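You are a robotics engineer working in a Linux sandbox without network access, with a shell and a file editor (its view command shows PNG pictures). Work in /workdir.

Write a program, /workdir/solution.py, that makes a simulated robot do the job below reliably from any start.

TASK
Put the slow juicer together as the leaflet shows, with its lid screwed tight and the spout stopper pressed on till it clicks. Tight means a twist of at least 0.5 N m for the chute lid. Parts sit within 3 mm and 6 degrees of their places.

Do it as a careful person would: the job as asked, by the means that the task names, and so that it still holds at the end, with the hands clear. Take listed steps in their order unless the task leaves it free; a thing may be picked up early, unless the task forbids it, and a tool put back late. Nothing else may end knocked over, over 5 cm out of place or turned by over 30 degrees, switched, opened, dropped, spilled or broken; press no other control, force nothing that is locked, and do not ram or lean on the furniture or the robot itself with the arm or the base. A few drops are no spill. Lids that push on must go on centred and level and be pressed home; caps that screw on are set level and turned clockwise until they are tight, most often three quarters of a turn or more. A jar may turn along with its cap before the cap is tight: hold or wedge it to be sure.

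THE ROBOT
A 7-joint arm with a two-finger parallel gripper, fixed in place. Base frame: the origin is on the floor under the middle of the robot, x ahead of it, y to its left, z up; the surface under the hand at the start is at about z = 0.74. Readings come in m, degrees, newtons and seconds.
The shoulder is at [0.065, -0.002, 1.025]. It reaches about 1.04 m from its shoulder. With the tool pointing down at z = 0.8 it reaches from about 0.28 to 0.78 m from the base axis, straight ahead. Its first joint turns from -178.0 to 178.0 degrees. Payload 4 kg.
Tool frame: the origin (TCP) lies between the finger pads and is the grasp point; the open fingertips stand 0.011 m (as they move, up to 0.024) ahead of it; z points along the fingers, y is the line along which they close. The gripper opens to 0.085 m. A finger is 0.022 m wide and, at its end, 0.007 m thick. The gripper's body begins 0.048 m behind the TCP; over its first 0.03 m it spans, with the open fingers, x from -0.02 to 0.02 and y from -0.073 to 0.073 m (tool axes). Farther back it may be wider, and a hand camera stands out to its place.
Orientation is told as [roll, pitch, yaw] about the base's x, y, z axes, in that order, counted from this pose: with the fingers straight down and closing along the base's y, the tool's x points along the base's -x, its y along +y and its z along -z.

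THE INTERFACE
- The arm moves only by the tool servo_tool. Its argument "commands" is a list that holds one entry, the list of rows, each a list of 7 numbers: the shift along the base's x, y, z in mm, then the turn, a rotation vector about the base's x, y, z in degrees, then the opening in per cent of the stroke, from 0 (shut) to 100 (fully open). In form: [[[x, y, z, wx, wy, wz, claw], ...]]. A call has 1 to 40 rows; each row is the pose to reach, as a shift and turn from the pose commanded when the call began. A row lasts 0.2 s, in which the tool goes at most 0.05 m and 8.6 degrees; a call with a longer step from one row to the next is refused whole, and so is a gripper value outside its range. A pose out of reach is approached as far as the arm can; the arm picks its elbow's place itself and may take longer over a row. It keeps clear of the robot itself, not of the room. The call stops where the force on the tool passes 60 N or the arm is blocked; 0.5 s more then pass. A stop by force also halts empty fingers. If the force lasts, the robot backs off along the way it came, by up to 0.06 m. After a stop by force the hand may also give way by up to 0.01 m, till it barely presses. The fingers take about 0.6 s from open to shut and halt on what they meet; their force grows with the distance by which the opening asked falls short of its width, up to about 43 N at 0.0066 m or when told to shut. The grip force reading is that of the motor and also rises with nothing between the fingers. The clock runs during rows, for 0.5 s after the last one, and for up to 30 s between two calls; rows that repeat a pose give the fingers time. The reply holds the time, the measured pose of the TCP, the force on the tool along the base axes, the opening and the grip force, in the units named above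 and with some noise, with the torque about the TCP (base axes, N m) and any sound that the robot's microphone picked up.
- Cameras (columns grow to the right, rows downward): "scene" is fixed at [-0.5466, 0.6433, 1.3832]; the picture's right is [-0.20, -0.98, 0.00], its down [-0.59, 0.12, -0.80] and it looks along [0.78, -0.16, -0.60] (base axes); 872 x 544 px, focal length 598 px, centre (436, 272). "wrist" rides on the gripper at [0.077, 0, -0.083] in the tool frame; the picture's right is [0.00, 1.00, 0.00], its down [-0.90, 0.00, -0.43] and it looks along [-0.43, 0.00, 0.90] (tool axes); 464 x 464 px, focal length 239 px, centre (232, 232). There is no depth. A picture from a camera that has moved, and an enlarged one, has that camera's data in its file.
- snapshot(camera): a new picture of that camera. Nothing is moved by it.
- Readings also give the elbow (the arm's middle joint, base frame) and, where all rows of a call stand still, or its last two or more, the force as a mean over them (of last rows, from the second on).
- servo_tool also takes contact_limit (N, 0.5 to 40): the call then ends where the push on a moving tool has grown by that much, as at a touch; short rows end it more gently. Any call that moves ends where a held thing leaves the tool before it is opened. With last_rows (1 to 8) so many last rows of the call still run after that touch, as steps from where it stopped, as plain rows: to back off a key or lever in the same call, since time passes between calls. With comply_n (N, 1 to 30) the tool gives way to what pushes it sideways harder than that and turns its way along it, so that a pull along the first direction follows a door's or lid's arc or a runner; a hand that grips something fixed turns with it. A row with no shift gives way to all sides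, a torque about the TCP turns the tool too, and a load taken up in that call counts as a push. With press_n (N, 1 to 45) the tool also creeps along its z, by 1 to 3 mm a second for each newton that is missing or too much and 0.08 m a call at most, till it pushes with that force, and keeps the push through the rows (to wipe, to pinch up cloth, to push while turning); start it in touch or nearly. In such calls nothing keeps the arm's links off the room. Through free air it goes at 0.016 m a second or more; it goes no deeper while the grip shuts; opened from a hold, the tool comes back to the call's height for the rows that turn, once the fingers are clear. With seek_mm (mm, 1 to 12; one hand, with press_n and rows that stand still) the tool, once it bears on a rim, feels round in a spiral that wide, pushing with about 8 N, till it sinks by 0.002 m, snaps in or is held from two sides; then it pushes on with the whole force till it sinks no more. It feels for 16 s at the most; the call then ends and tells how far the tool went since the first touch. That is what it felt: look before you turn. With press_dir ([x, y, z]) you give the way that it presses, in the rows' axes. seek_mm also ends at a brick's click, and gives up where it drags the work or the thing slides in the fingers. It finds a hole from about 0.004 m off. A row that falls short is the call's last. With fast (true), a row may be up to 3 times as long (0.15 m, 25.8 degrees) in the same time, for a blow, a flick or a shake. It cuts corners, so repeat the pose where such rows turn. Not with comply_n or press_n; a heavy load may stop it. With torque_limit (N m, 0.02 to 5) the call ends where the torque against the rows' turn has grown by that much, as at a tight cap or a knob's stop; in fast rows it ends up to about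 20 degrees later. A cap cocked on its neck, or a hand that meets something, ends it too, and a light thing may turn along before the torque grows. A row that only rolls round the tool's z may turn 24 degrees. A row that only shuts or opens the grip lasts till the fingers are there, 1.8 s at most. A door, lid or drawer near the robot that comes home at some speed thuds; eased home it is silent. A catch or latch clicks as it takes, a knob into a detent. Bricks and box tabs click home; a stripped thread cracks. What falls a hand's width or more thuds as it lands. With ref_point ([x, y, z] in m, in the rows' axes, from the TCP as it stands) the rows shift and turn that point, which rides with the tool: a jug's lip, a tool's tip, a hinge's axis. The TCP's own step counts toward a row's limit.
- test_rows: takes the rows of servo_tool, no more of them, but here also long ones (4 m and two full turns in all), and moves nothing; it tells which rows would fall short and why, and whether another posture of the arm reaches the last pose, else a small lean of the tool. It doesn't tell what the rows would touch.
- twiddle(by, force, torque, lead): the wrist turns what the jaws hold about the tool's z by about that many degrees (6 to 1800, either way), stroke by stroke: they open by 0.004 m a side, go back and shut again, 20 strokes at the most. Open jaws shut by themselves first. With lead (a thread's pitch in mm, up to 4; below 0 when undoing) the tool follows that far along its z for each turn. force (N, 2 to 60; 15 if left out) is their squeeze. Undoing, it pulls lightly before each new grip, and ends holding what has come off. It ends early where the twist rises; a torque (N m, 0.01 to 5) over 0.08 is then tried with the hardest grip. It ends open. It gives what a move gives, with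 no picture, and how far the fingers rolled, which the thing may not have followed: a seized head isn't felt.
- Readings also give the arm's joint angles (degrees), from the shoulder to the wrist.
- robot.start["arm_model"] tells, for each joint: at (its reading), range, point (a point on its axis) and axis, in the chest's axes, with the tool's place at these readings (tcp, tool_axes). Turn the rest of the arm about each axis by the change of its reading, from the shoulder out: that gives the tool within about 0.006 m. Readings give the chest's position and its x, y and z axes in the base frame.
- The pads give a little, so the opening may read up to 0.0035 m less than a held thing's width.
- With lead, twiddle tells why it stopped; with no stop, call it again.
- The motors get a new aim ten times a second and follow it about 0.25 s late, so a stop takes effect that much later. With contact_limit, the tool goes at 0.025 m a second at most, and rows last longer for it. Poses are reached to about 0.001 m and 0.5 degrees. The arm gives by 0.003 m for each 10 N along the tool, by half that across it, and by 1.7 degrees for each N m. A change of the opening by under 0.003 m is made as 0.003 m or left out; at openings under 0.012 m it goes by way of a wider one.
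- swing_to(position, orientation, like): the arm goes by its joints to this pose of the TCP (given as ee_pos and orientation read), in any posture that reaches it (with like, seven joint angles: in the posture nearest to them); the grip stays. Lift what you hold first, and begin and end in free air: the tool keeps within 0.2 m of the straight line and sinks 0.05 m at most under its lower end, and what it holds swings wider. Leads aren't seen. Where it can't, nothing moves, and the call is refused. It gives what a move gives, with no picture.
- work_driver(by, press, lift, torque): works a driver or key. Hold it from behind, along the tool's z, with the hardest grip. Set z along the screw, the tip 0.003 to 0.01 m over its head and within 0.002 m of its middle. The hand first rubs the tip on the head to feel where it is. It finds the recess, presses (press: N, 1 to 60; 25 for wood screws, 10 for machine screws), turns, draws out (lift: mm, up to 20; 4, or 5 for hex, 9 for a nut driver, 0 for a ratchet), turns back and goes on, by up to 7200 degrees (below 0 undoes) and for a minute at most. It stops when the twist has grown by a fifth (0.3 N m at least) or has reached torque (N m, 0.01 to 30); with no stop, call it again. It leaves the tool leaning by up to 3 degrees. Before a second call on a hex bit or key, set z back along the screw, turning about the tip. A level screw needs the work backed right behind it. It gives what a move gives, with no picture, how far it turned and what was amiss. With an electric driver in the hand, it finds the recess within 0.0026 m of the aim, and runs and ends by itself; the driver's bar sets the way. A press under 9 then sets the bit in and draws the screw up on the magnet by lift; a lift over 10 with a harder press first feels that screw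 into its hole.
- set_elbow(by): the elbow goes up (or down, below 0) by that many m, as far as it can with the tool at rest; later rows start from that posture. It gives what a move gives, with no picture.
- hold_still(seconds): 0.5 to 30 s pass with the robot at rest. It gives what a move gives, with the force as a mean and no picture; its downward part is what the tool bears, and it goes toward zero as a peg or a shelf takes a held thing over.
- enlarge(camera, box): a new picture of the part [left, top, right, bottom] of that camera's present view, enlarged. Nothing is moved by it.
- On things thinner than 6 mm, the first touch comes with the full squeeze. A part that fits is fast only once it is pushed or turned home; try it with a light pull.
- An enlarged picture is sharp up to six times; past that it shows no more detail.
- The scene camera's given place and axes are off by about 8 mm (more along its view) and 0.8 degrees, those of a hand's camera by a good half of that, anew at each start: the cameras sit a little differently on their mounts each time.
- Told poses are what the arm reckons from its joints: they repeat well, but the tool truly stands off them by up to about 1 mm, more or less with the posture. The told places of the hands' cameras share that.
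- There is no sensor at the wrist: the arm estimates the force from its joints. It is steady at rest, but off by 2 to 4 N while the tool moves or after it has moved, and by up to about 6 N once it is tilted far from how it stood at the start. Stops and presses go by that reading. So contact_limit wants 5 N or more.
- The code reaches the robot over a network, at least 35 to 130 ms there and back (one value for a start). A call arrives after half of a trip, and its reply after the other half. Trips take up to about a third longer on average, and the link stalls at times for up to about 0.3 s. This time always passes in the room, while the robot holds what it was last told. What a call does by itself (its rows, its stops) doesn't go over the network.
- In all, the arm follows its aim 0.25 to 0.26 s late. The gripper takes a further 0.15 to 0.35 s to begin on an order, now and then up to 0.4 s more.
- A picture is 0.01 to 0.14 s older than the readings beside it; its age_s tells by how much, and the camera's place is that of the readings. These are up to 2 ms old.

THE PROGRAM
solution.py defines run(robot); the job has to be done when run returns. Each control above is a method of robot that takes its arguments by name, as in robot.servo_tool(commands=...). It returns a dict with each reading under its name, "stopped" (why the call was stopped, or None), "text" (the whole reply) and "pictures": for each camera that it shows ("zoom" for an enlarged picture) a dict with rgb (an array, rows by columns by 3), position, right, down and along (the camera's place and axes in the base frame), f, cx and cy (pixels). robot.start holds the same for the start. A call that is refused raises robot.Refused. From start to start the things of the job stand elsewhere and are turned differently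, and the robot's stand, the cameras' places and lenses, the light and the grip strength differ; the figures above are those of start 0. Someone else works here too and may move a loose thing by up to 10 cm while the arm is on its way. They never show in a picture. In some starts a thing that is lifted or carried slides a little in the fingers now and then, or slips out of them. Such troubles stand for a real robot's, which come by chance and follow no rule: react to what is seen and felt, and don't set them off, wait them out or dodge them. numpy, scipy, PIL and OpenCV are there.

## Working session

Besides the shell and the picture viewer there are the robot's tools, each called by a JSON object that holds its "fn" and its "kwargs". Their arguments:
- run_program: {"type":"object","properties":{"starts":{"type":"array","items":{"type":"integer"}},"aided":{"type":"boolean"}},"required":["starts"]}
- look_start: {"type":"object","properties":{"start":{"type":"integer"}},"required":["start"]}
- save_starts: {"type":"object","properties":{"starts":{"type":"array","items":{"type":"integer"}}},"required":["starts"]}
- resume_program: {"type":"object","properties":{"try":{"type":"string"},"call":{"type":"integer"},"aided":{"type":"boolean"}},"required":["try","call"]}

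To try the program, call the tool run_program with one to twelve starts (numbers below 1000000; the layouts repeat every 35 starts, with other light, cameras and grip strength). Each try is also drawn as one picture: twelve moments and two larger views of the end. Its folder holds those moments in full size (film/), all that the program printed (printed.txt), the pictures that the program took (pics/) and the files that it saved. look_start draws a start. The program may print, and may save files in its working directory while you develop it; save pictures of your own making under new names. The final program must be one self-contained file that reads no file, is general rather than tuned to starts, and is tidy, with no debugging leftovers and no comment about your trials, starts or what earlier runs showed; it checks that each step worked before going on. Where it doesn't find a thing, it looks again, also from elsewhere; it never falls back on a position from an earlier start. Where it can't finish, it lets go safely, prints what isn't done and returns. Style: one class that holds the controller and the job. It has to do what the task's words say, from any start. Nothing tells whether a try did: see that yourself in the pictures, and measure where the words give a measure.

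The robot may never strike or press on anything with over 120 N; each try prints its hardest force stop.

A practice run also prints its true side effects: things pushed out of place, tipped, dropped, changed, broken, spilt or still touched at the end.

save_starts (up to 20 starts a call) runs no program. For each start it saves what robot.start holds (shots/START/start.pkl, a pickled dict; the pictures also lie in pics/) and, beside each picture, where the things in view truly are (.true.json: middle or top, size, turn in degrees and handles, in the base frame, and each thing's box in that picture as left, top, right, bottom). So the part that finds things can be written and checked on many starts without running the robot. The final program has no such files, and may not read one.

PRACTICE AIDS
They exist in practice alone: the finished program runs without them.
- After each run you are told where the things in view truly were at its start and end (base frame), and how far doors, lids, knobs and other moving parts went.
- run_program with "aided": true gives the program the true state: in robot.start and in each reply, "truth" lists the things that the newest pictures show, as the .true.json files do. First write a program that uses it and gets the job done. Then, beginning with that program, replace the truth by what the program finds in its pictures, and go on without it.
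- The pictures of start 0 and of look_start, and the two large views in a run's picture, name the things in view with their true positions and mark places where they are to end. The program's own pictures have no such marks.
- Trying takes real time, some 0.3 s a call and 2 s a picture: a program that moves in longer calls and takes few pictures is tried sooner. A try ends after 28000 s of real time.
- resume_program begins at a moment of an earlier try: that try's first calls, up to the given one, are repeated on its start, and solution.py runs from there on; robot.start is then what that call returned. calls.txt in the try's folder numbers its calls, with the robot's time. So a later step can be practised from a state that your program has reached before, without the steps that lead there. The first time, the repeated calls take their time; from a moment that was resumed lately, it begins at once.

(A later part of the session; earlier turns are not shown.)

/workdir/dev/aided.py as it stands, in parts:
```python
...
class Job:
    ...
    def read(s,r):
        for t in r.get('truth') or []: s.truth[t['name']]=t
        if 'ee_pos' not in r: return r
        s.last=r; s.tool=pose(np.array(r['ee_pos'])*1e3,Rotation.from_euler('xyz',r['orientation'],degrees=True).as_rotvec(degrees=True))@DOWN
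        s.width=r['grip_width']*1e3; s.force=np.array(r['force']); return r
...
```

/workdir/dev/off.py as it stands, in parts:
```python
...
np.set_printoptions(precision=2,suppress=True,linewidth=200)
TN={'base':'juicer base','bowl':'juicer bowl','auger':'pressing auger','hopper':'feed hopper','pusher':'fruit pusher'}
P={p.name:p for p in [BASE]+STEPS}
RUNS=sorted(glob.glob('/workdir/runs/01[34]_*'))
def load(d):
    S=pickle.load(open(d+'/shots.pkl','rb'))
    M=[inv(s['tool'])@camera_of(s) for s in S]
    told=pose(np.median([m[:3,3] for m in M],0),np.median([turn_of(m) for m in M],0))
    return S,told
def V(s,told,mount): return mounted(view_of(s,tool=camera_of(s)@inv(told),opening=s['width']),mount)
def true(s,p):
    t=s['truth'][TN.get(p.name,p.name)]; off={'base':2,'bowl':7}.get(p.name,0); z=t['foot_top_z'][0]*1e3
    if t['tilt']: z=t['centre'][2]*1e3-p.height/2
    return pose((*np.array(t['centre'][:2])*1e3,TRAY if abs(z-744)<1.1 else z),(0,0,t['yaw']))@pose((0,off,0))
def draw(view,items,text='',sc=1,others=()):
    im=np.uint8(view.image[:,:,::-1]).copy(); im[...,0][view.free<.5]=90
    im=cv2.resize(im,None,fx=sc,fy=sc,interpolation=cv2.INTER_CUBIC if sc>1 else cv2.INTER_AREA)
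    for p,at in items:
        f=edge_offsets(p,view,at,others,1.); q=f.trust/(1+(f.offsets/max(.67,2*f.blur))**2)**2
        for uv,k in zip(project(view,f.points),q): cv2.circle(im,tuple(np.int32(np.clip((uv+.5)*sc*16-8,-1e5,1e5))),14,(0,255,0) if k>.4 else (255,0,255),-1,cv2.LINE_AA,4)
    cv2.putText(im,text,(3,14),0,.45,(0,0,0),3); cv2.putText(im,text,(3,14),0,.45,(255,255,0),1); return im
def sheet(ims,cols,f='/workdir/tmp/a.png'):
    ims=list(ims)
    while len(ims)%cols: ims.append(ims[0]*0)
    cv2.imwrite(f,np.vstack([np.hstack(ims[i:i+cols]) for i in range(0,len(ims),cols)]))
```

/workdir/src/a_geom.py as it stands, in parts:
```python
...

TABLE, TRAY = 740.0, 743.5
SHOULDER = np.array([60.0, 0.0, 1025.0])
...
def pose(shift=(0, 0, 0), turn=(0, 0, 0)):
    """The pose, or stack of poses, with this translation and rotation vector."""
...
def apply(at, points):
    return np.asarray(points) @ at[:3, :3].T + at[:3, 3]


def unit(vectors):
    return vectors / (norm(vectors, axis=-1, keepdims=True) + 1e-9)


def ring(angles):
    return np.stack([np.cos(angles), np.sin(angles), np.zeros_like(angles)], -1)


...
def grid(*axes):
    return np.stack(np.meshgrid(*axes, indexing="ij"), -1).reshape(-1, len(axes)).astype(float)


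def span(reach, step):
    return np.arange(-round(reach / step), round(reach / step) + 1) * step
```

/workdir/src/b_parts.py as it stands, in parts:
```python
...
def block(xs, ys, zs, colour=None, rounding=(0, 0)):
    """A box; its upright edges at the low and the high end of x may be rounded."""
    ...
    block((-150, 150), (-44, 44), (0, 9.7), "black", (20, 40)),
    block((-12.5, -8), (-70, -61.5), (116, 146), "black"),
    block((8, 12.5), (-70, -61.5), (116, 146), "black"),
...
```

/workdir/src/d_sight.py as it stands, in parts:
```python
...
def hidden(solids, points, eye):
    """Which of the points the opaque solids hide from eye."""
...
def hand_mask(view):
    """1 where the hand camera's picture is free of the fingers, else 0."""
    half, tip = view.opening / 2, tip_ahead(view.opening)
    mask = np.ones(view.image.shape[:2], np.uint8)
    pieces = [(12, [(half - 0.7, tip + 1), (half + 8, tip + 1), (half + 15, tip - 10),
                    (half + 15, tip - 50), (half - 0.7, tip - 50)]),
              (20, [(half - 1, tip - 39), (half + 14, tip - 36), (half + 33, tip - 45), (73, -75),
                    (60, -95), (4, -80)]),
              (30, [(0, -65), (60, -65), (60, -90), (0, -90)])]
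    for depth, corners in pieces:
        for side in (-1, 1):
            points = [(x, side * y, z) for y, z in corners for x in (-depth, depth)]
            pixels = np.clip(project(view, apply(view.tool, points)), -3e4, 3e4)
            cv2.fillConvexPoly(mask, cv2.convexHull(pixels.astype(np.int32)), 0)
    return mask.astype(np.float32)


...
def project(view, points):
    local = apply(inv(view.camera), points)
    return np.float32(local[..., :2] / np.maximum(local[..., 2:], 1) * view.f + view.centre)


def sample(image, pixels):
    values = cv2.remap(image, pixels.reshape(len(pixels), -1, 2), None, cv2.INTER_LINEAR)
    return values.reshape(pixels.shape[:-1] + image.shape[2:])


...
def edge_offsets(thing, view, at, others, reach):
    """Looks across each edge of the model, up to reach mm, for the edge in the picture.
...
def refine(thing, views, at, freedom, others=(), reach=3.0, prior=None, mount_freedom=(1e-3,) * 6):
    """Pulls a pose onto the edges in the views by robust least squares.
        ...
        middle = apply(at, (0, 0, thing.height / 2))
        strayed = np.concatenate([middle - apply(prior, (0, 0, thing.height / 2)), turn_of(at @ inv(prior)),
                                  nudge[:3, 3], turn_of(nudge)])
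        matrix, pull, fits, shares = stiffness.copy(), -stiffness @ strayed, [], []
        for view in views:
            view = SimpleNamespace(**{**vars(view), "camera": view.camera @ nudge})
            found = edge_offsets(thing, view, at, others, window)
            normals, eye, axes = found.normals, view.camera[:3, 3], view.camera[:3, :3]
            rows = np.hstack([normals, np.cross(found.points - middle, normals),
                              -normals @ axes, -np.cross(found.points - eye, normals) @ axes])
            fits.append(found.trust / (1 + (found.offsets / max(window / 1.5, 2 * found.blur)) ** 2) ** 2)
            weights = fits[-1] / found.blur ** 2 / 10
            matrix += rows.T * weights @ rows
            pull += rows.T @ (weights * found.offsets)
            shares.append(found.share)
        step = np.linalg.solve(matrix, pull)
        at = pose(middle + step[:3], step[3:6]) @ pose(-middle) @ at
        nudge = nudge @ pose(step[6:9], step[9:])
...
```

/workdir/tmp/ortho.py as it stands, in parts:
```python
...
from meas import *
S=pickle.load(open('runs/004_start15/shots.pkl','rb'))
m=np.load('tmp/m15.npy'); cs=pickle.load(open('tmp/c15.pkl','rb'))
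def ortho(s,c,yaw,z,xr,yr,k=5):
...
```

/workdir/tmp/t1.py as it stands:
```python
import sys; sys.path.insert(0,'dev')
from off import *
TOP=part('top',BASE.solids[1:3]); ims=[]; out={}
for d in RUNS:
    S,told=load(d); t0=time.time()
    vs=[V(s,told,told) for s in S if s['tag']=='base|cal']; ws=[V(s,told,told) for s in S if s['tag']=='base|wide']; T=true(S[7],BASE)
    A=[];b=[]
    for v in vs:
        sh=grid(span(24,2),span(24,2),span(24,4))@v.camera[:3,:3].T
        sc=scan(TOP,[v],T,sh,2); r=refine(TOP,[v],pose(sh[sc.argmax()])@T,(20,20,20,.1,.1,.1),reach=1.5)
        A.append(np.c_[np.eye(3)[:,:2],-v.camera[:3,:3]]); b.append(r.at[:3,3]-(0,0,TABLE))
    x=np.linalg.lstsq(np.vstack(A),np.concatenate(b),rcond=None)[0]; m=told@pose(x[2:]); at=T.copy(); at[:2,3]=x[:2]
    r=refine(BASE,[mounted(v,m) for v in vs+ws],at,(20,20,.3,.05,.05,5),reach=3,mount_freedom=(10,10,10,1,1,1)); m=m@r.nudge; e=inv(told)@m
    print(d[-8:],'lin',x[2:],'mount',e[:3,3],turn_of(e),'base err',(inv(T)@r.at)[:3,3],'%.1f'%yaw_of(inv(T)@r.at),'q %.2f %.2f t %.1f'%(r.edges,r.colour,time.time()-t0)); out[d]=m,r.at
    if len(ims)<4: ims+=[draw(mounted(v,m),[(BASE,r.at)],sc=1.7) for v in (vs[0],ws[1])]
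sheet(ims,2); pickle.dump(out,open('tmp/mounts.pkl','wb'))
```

View /workdir/tmp/a.png

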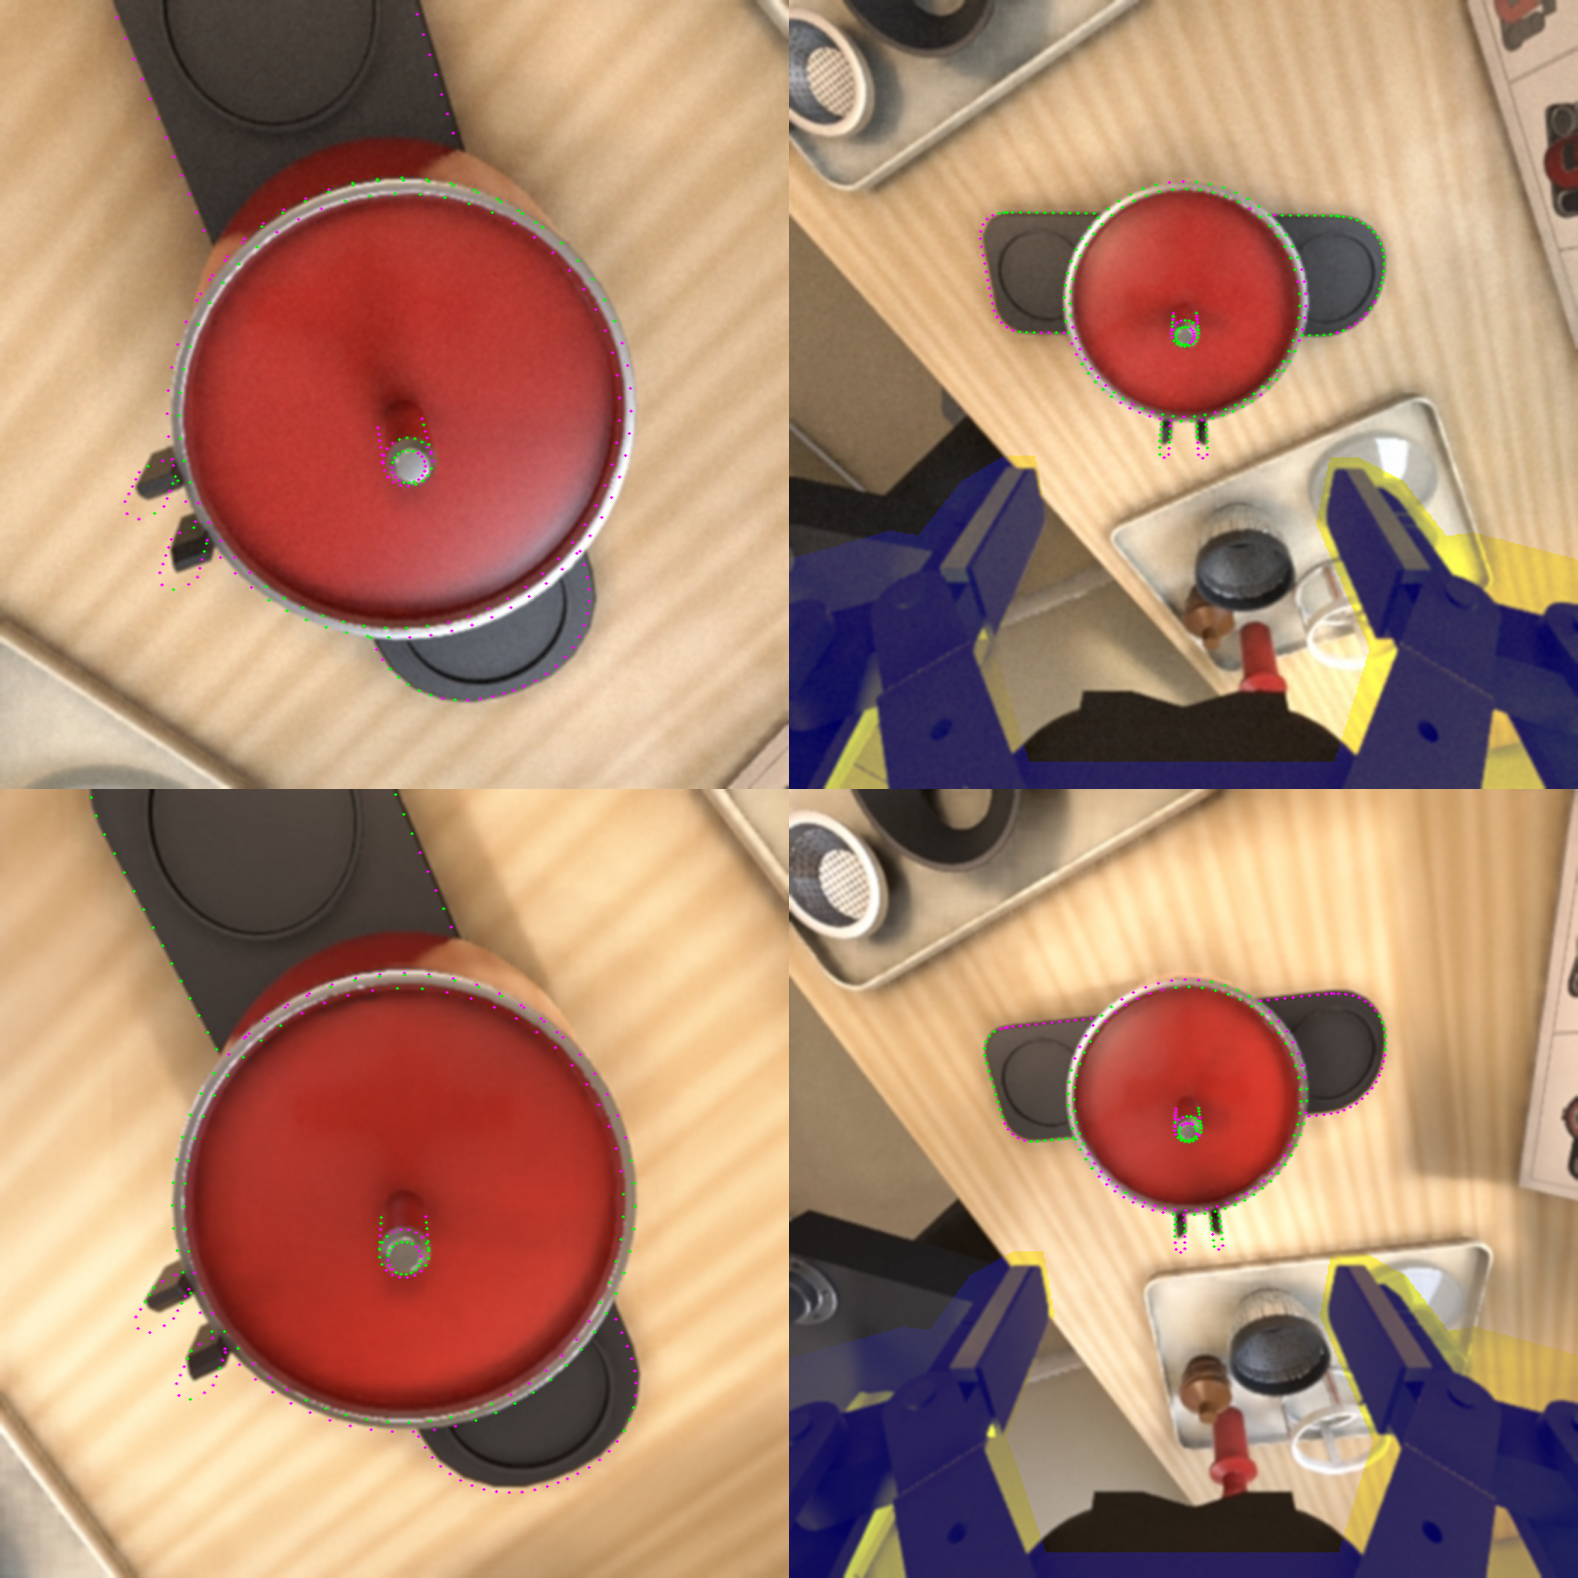

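```bash
cd /workdir; python - <<'E'
s=open('src/d_sight.py').read()
s=s.replace("""np.hstack([normals, np.cross(found.points - middle, normals),
                              -normals @ axes, -np.cross(found.points - eye, normals) @ axes])""","""np.hstack([normals, np.radians(np.cross(found.points - middle, normals)),
                              -normals @ axes, np.radians(np.cross(eye - found.points, normals)) @ axes])""")
s=s.replace("(30, [(0, -65), (60, -65), (60, -90), (0, -90)])","(20, [(0, -65), (20, -65), (60, -90), (0, -90)]), (38, [(0, -78), (40, -78), (40, -85), (0, -85)])")
open('src/d_sight.py','w').write(s)
E
sed -i 's/(116, 146)/(112, 136)/' src/b_parts.py; python tmp/t1.py
```

```text
_start17 lin [-1.07 -1.36 -2.41] mount [ 0.61 -0.77 -2.7 ] [ 0.1  -0.37  0.09] base err [0.77 0.47 0.05] -0.2 q 0.57 0.79 t 0.8
4_start0 lin [-1.27 -2.15 -3.98] mount [-1.22 -3.73 -4.35] [-0.36  0.01 -0.07] base err [ 0.3  0.2 -0. ] 0.4 q 0.60 0.79 t 0.7
4_start1 lin [9.01 1.62 3.21] mount [9.03 0.36 2.65] [-0.31 -0.03  0.15] base err [-0.07 -0.38  0.05] 0.1 q 0.61 0.80 t 0.7
_start11 lin [1.87 5.09 3.71] mount [1.55 4.9  3.4 ] [-0.07  0.03  0.21] base err [ 0.17  0.02 -0.  ] -0.2 q 0.61 0.82 t 0.7
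_start16 lin [ 2.39 -0.35  2.78] mount [1.89 0.14 2.61] [ 0.08 -0.02  0.61] base err [ 0.82  0.26 -0.  ] -1.0 q 0.60 0.80 t 0.7
4_start2 lin [ -0.01   1.43 -11.46] mount [  0.17   0.51 -12.19] [-0.23 -0.04  0.  ] base err [ 0.04 -0.28  0.  ] -0.1 q 0.57 0.79 t 0.7
4_start3 lin [ 0.58 -2.8   2.7 ] mount [ 1.98 -4.48  2.6 ] [-0.37 -0.32  0.1 ] base err [-0.19 -0.31  0.01] -0.0 q 0.58 0.80 t 0.8
4_start6 lin [-1.72 -5.42  2.33] mount [-2.2  -4.2   2.26] [ 0.24  0.28 -0.94] base err [ 0.06  0.27 -0.  ] 0.3 q 0.62 0.76 t 0.7
4_start9 lin [-2.01  0.82  9.88] mount [-0.18 -0.04  9.59] [-0.21 -0.39 -0.12] base err [-0.2  -0.53  0.  ] 0.0 q 0.63 0.74 t 0.7
```

```bash
cd /workdir; cat > tmp/t2.py <<'E'
import sys; sys.path.insert(0,'dev')
from off import *
M=pickle.load(open('tmp/mounts.pkl','rb')); ims=[]
d=RUNS[int(sys.argv[1])]; S,told=load(d); m=M[d][0]
for p in STEPS:
    ss=[[s for s in S if s['tag']==p.name+t][0] for t in ('|hover','|at')]; vs=[V(s,told,m) for s in ss]; T=true(ss[0],p)
    r=refine(p,vs,T,(5,5,.3,.05,.05,3),reach=2)
    ims+=[draw(v,[(p,r.at)],f'{p.name} {(r.at-T)[:3,3]} {r.edges:.2f} {r.colour:.2f}',1.05) for v in vs[int(sys.argv[2]):][:1]]
sheet(ims,4)
E
python tmp/t2.py 3 0
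```

```text
(no output)
```

View /workdir/tmp/a.png

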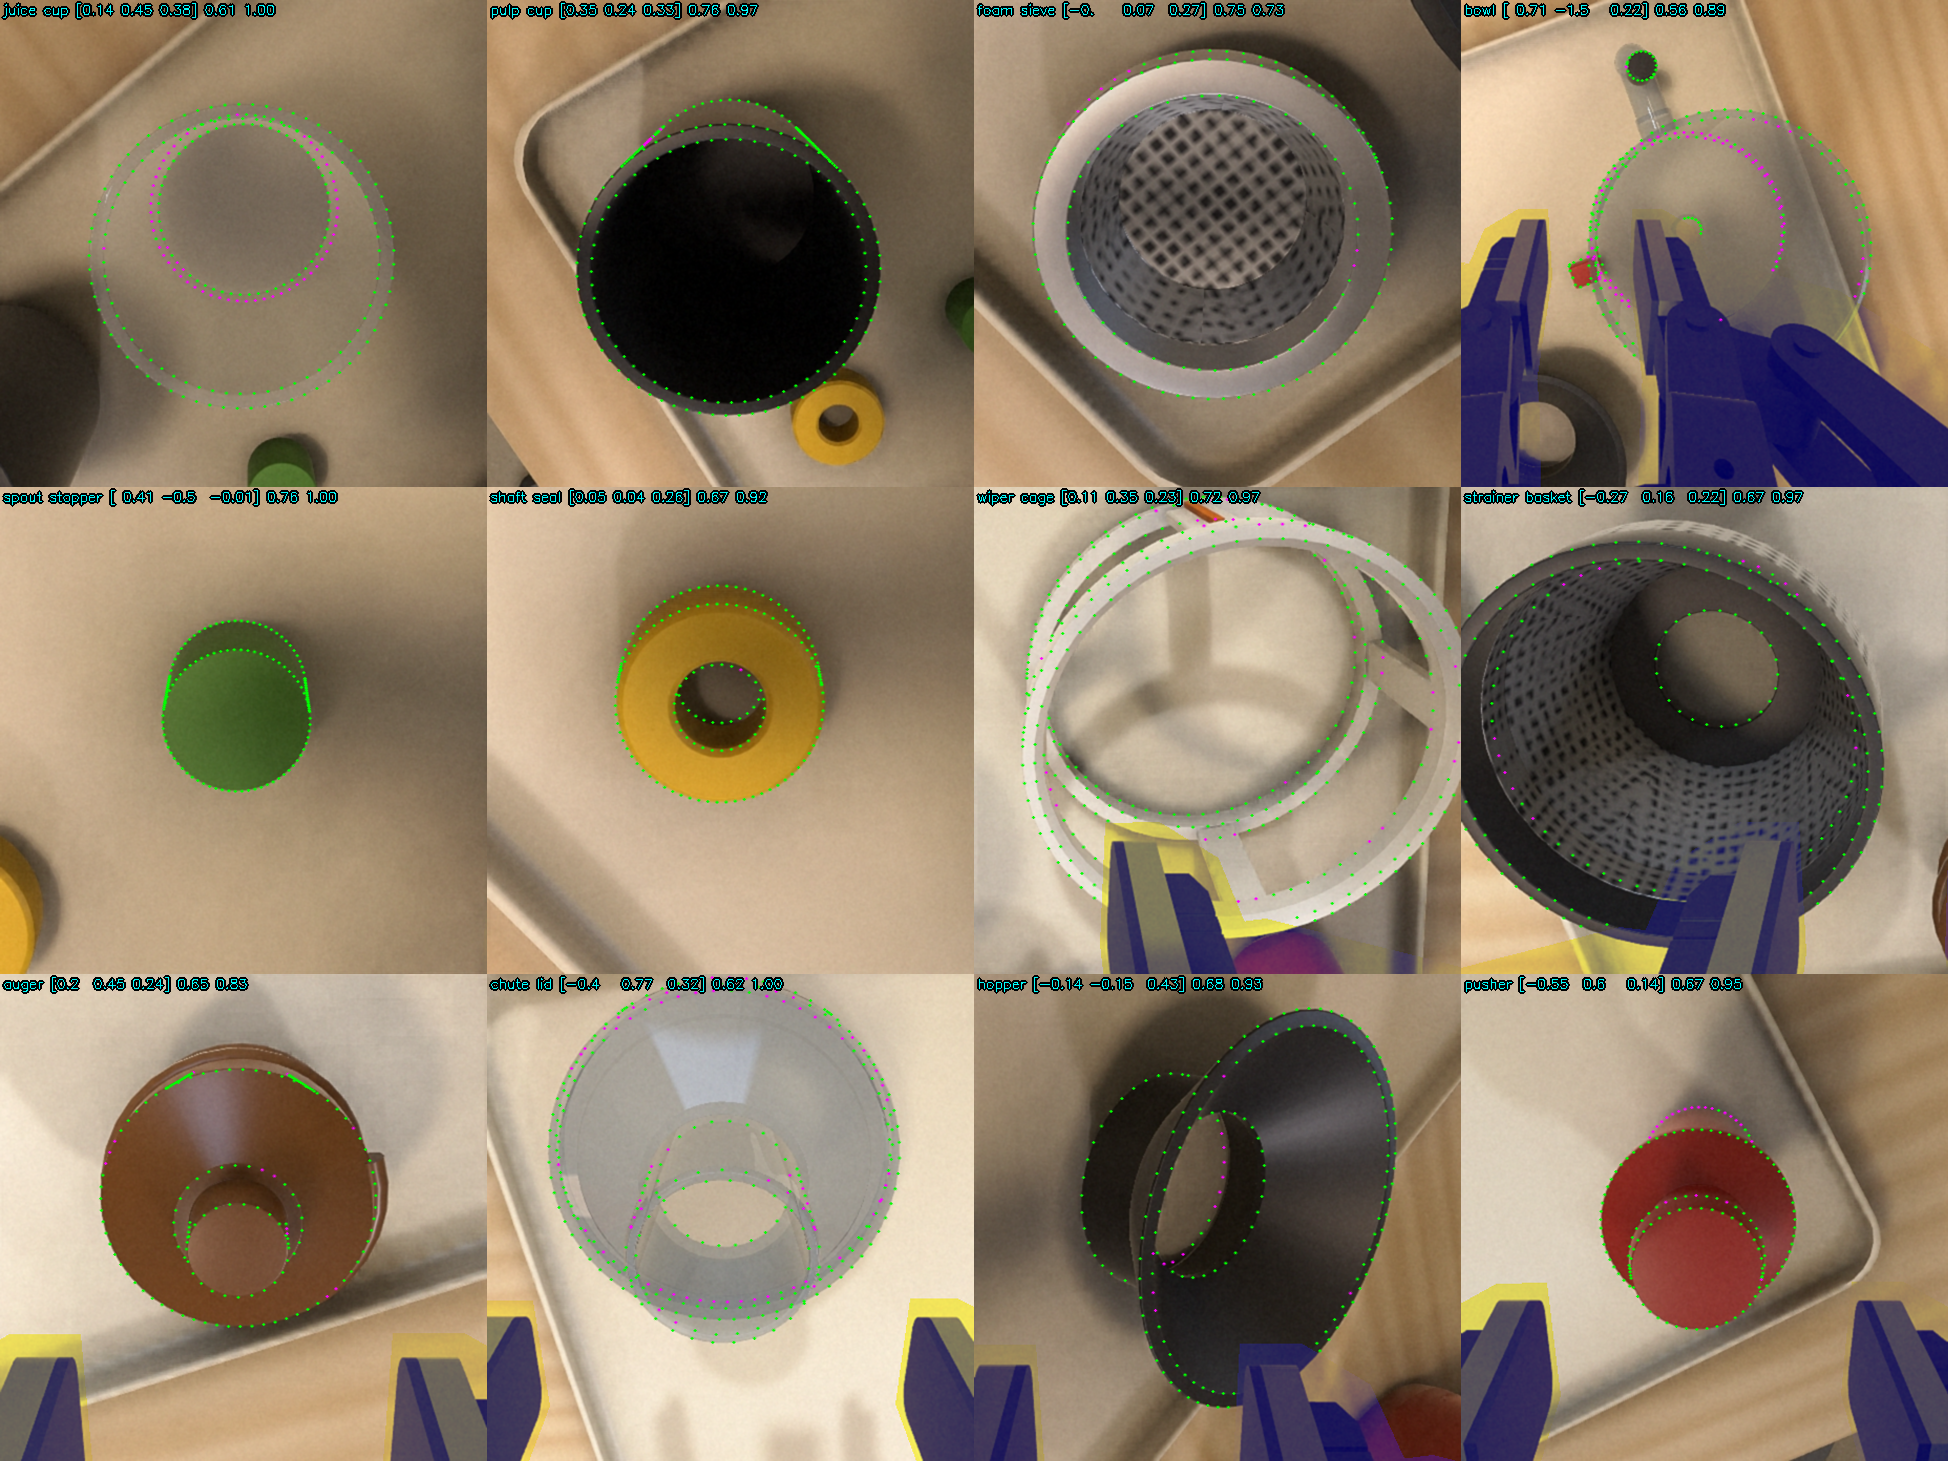

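```bash
cd /workdir; sed -i 's/TABLE, TRAY = 740.0, 743.5/TABLE, TRAY = 740.0, 744.0/' src/a_geom.py; cat > tmp/t3.py <<'E'
import sys; sys.path.insert(0,'dev')
from off import *
from scipy import ndimage as ndi
M=pickle.load(open('tmp/mounts.pkl','rb'))
D={d:load(d) for d in RUNS[:7]}
S,told=load('runs/004_start15'); m15=np.load('tmp/m15.npy'); m=told@pose(m15[:3]*1e3,np.degrees(m15[3:6]))
vb=[V(s,told,m) for s in S if s['tag']=='juicer base']; r=refine(BASE,vb,true(S[-1],BASE),(5,5,.1,.05,.05,2),mount_freedom=(5,5,5,1,1,1)); m4=m@r.nudge; S4,told4=S,told; B4=r.at
def tens(v):
    im=v.image; gx,gy=cv2.Scharr(im,5,1,0)/32,cv2.Scharr(im,5,0,1)/32; a,b,c=(gx*gx).sum(2),(gx*gy).sum(2),(gy*gy).sum(2)
    return np.dstack([a-c,2*b,a+c])*v.free[...,None]
for p in [BASE]+STEPS:
    if len(sys.argv)>1 and p.name not in sys.argv[1:]: continue
    data=[]
    vs=[V(s,told4,m4) for s in S4 if s['tag']==TN.get(p.name,p.name)]; r=refine(p,vs,true(S4[-1],p),(5,5,.05,.05,.05,3),reach=2); data+=[(v,r.at) for v in vs]
    for d,(S,told) in D.items():
        ss=[[s for s in S if s['tag']==p.name+t][0] for t in ('|hover','|at')] if p is not BASE else [S[3],S[7]]; vs=[V(s,told,M[d][0]) for s in ss]
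        r=refine(p,vs,true(ss[0],p),(5,5,.05,.05,.05,3),reach=2)
        if r.edges>.4: data+=[(v,r.at) for v in vs]
    print(p.name,len(data))
    t=np.arange(48)*2*np.pi/48; TS=[tens(v) for v,_ in data]
    for so in p.solids:
        if so.faces is not None:
            lo,hi=so.corners.min(0),so.corners.max(0); x=np.r_[lo[0],hi[0],lo[1],hi[1],lo[2],hi[2],(20,40) if len(so.corners)>8 else (0,0)]
            def q(x):
                b=block(x[:2],x[2:4],x[4:6],None,x[6:]); th=SimpleNamespace(solids=[b],radius=20 if x[1]-x[0]<100 else 60); oth=SimpleNamespace(solids=[o for o in p.solids if o is not so])
                F=[edge_offsets(th,v,at,[(oth,at)],1.5) for v,at in data]
                return np.concatenate([f.trust/(1+(f.offsets/.6)**2) for f in F]).mean()
            best=q0=q(x)
            for st in (2,1,.5,.25):
                for i in range(8 if x[6] else 6):
                    for sg in (1,-1):
                        while True:
                            y=x.copy(); y[i]+=sg*st; s=q(y)
                            if s<=best+1e-3: break
                            best,x=s,y
            print('   block',x,'%.2f -> %.2f'%(q0,best)); continue
        o=[]
        for r0,z0 in so.profile:
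            if r0==0: continue
            g=grid(span(2.4,.2)+r0,span(3,.25)+z0); tot=0; n=0
            for (v,at),T in zip(data,TS):
                P0=so.centre+r0*ring(t)+(0,0,z0); vis=~hidden(p.solids,P0,apply(inv(at),v.camera[:3,3]))&(sample(v.free,project(v,apply(at,P0)))>.9)
                if not vis.any(): continue
                tt=unit(project(v,apply(at,P0+ring(t+np.pi/2)))-project(v,apply(at,P0)))[vis]
                G=sample(T,project(v,apply(at,so.centre+g[:,0,None,None]*ring(t[vis])+g[:,1,None,None]*np.array([0,0,1]))))
                al=-(G[...,0]*(tt[:,0]**2-tt[:,1]**2)+G[...,1]*2*tt[:,0]*tt[:,1])/(G[...,2]+1e-6)
                tot=tot+(np.clip(al,0,1)**16*np.log1p(np.sqrt(G[...,2])/2)).sum(1); n+=vis.sum()
            if n>30:
                k=tot.argmax(); e='*' if any((so.circles==(r0,z0)).all(1)) else ''; o.append(f'{e}({r0:g},{z0:g}){tot[len(g)//2]/n:.2f}>({g[k,0]:.1f},{g[k,1]:.1f}){tot[k]/n:.2f}')
        print('  ',*o)
E
time python tmp/t3.py
```

```text
Traceback (most recent call last):
  File "/workdir/tmp/t3.py", line 6, in <module>
    S,told=load('runs/004_start15'); m15=np.load('tmp/m15.npy'); m=told@pose(m15[:3]*1e3,np.degrees(m15[3:6]))
           ~~~~^^^^^^^^^^^^^^^^^^^^
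  File "/workdir/dev/off.py", line 9, in load
    M=[inv(s['tool'])@camera_of(s) for s in S]
           ~^^^^^^^^
KeyError: 'tool'

real	0m0.637s
user	0m0.608s
sys	0m0.223s
```

```bash
cd /workdir && ls -la . src dev tmp && wc -l src/* dev/* && cat src/a_geom.py src/b_parts.py
```

```text
.:
total 40
drwxr-xr-x  9 agent agent 4096 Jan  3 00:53 .
drwxr-xr-x 22 root  root  4096 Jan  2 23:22 ..
drwxr-xr-x  3 agent agent 4096 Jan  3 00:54 dev
drwxr-xr-x  2 agent agent 4096 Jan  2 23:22 pics
drwxr-xr-x 29 agent agent 4096 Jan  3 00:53 runs
drwxr-xr-x 22 agent agent 4096 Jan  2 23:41 shots
-rw-r--r--  1 agent agent   97 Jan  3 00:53 solution.py
drwxr-xr-x  2 agent agent 4096 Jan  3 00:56 src
drwxr-xr-x  3 agent agent 4096 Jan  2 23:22 start0
drwxr-xr-x  2 agent agent 4096 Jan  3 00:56 tmp

dev:
total 44
drwxr-xr-x 3 agent agent  4096 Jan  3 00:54 .
drwxr-xr-x 9 agent agent  4096 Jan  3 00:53 ..
drwxr-xr-x 2 agent agent  4096 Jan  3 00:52 __pycache__
-rw-r--r-- 1 agent agent 10405 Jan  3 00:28 aided.py
-rw-r--r-- 1 agent agent  3531 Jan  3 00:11 arm0.py
-rw-r--r-- 1 agent agent  1389 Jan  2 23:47 meas.py
-rw-r--r-- 1 agent agent  2114 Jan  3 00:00 mech.py
-rw-r--r-- 1 agent agent  1802 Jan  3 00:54 off.py
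-rw-r--r-- 1 agent agent  1349 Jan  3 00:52 press.py

src:
total 40
drwxr-xr-x 2 agent agent  4096 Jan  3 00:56 .
drwxr-xr-x 9 agent agent  4096 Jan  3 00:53 ..
-rw-r--r-- 1 agent agent  2376 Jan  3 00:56 a_geom.py
-rw-r--r-- 1 agent agent  5849 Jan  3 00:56 b_parts.py
-rw-r--r-- 1 agent agent  2768 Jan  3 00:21 c_arm.py
-rw-r--r-- 1 agent agent 13025 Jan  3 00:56 d_sight.py

tmp:
total 21892
drwxr-xr-x 2 agent agent    4096 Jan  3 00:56 .
drwxr-xr-x 9 agent agent    4096 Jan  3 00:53 ..
-rw-r--r-- 1 agent agent 3447904 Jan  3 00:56 a.png
-rw-r--r-- 1 agent agent 1353677 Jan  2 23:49 b.png
-rw-r--r-- 1 agent agent     902 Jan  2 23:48 c15.pkl
-rw-r--r-- 1 agent agent    2077 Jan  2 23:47 cal.py
-rw-r--r-- 1 agent agent    1631 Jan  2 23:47 cal2.py
-rw-r--r-- 1 agent agent     190 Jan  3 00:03 last.sh
-rw-r--r-- 1 agent agent 4498351 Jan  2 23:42 m0.png
-rw-r--r-- 1 agent agent 4579646 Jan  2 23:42 m1.png
-rw-r--r-- 1 agent agent     176 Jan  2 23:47 m15.npy
-rw-r--r-- 1 agent agent 4418614 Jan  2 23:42 m2.png
-rw-r--r-- 1 agent agent     716 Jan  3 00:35 mm.py
-rw-r--r-- 1 agent agent     876 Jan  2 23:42 mont.py
-rw-r--r-- 1 agent agent    3266 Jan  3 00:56 mounts.pkl
-rw-r--r-- 1 agent agent     576 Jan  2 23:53 ms.py
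-rw-r--r-- 1 agent agent     598 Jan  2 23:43 mt.py
-rw-r--r-- 1 agent agent    1105 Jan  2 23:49 ortho.py
-rw-r--r-- 1 agent agent     889 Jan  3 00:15 reach.py
-rw-r--r-- 1 agent agent    1165 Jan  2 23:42 rel.py
-rw-r--r-- 1 agent agent    2540 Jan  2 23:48 rz.py
-rw-r--r-- 1 agent agent    1175 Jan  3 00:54 t1.py
-rw-r--r-- 1 agent agent     485 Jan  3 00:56 t2.py
-rw-r--r-- 1 agent agent    3266 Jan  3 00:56 t3.py
-rw-r--r-- 1 agent agent    1545 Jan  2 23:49 tri.py
-rw-r--r-- 1 agent agent 4020827 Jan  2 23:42 w.png
-rw-r--r-- 1 agent agent     680 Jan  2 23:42 w.py
     86 src/a_geom.py
    113 src/b_parts.py
     64 src/c_arm.py
    242 src/d_sight.py
      0 dev/__pycache__
    152 dev/aided.py
     59 dev/arm0.py
     27 dev/meas.py
     30 dev/mech.py
     27 dev/off.py
     19 dev/press.py
    819 totalwc: dev/__pycache__: Is a directory
```

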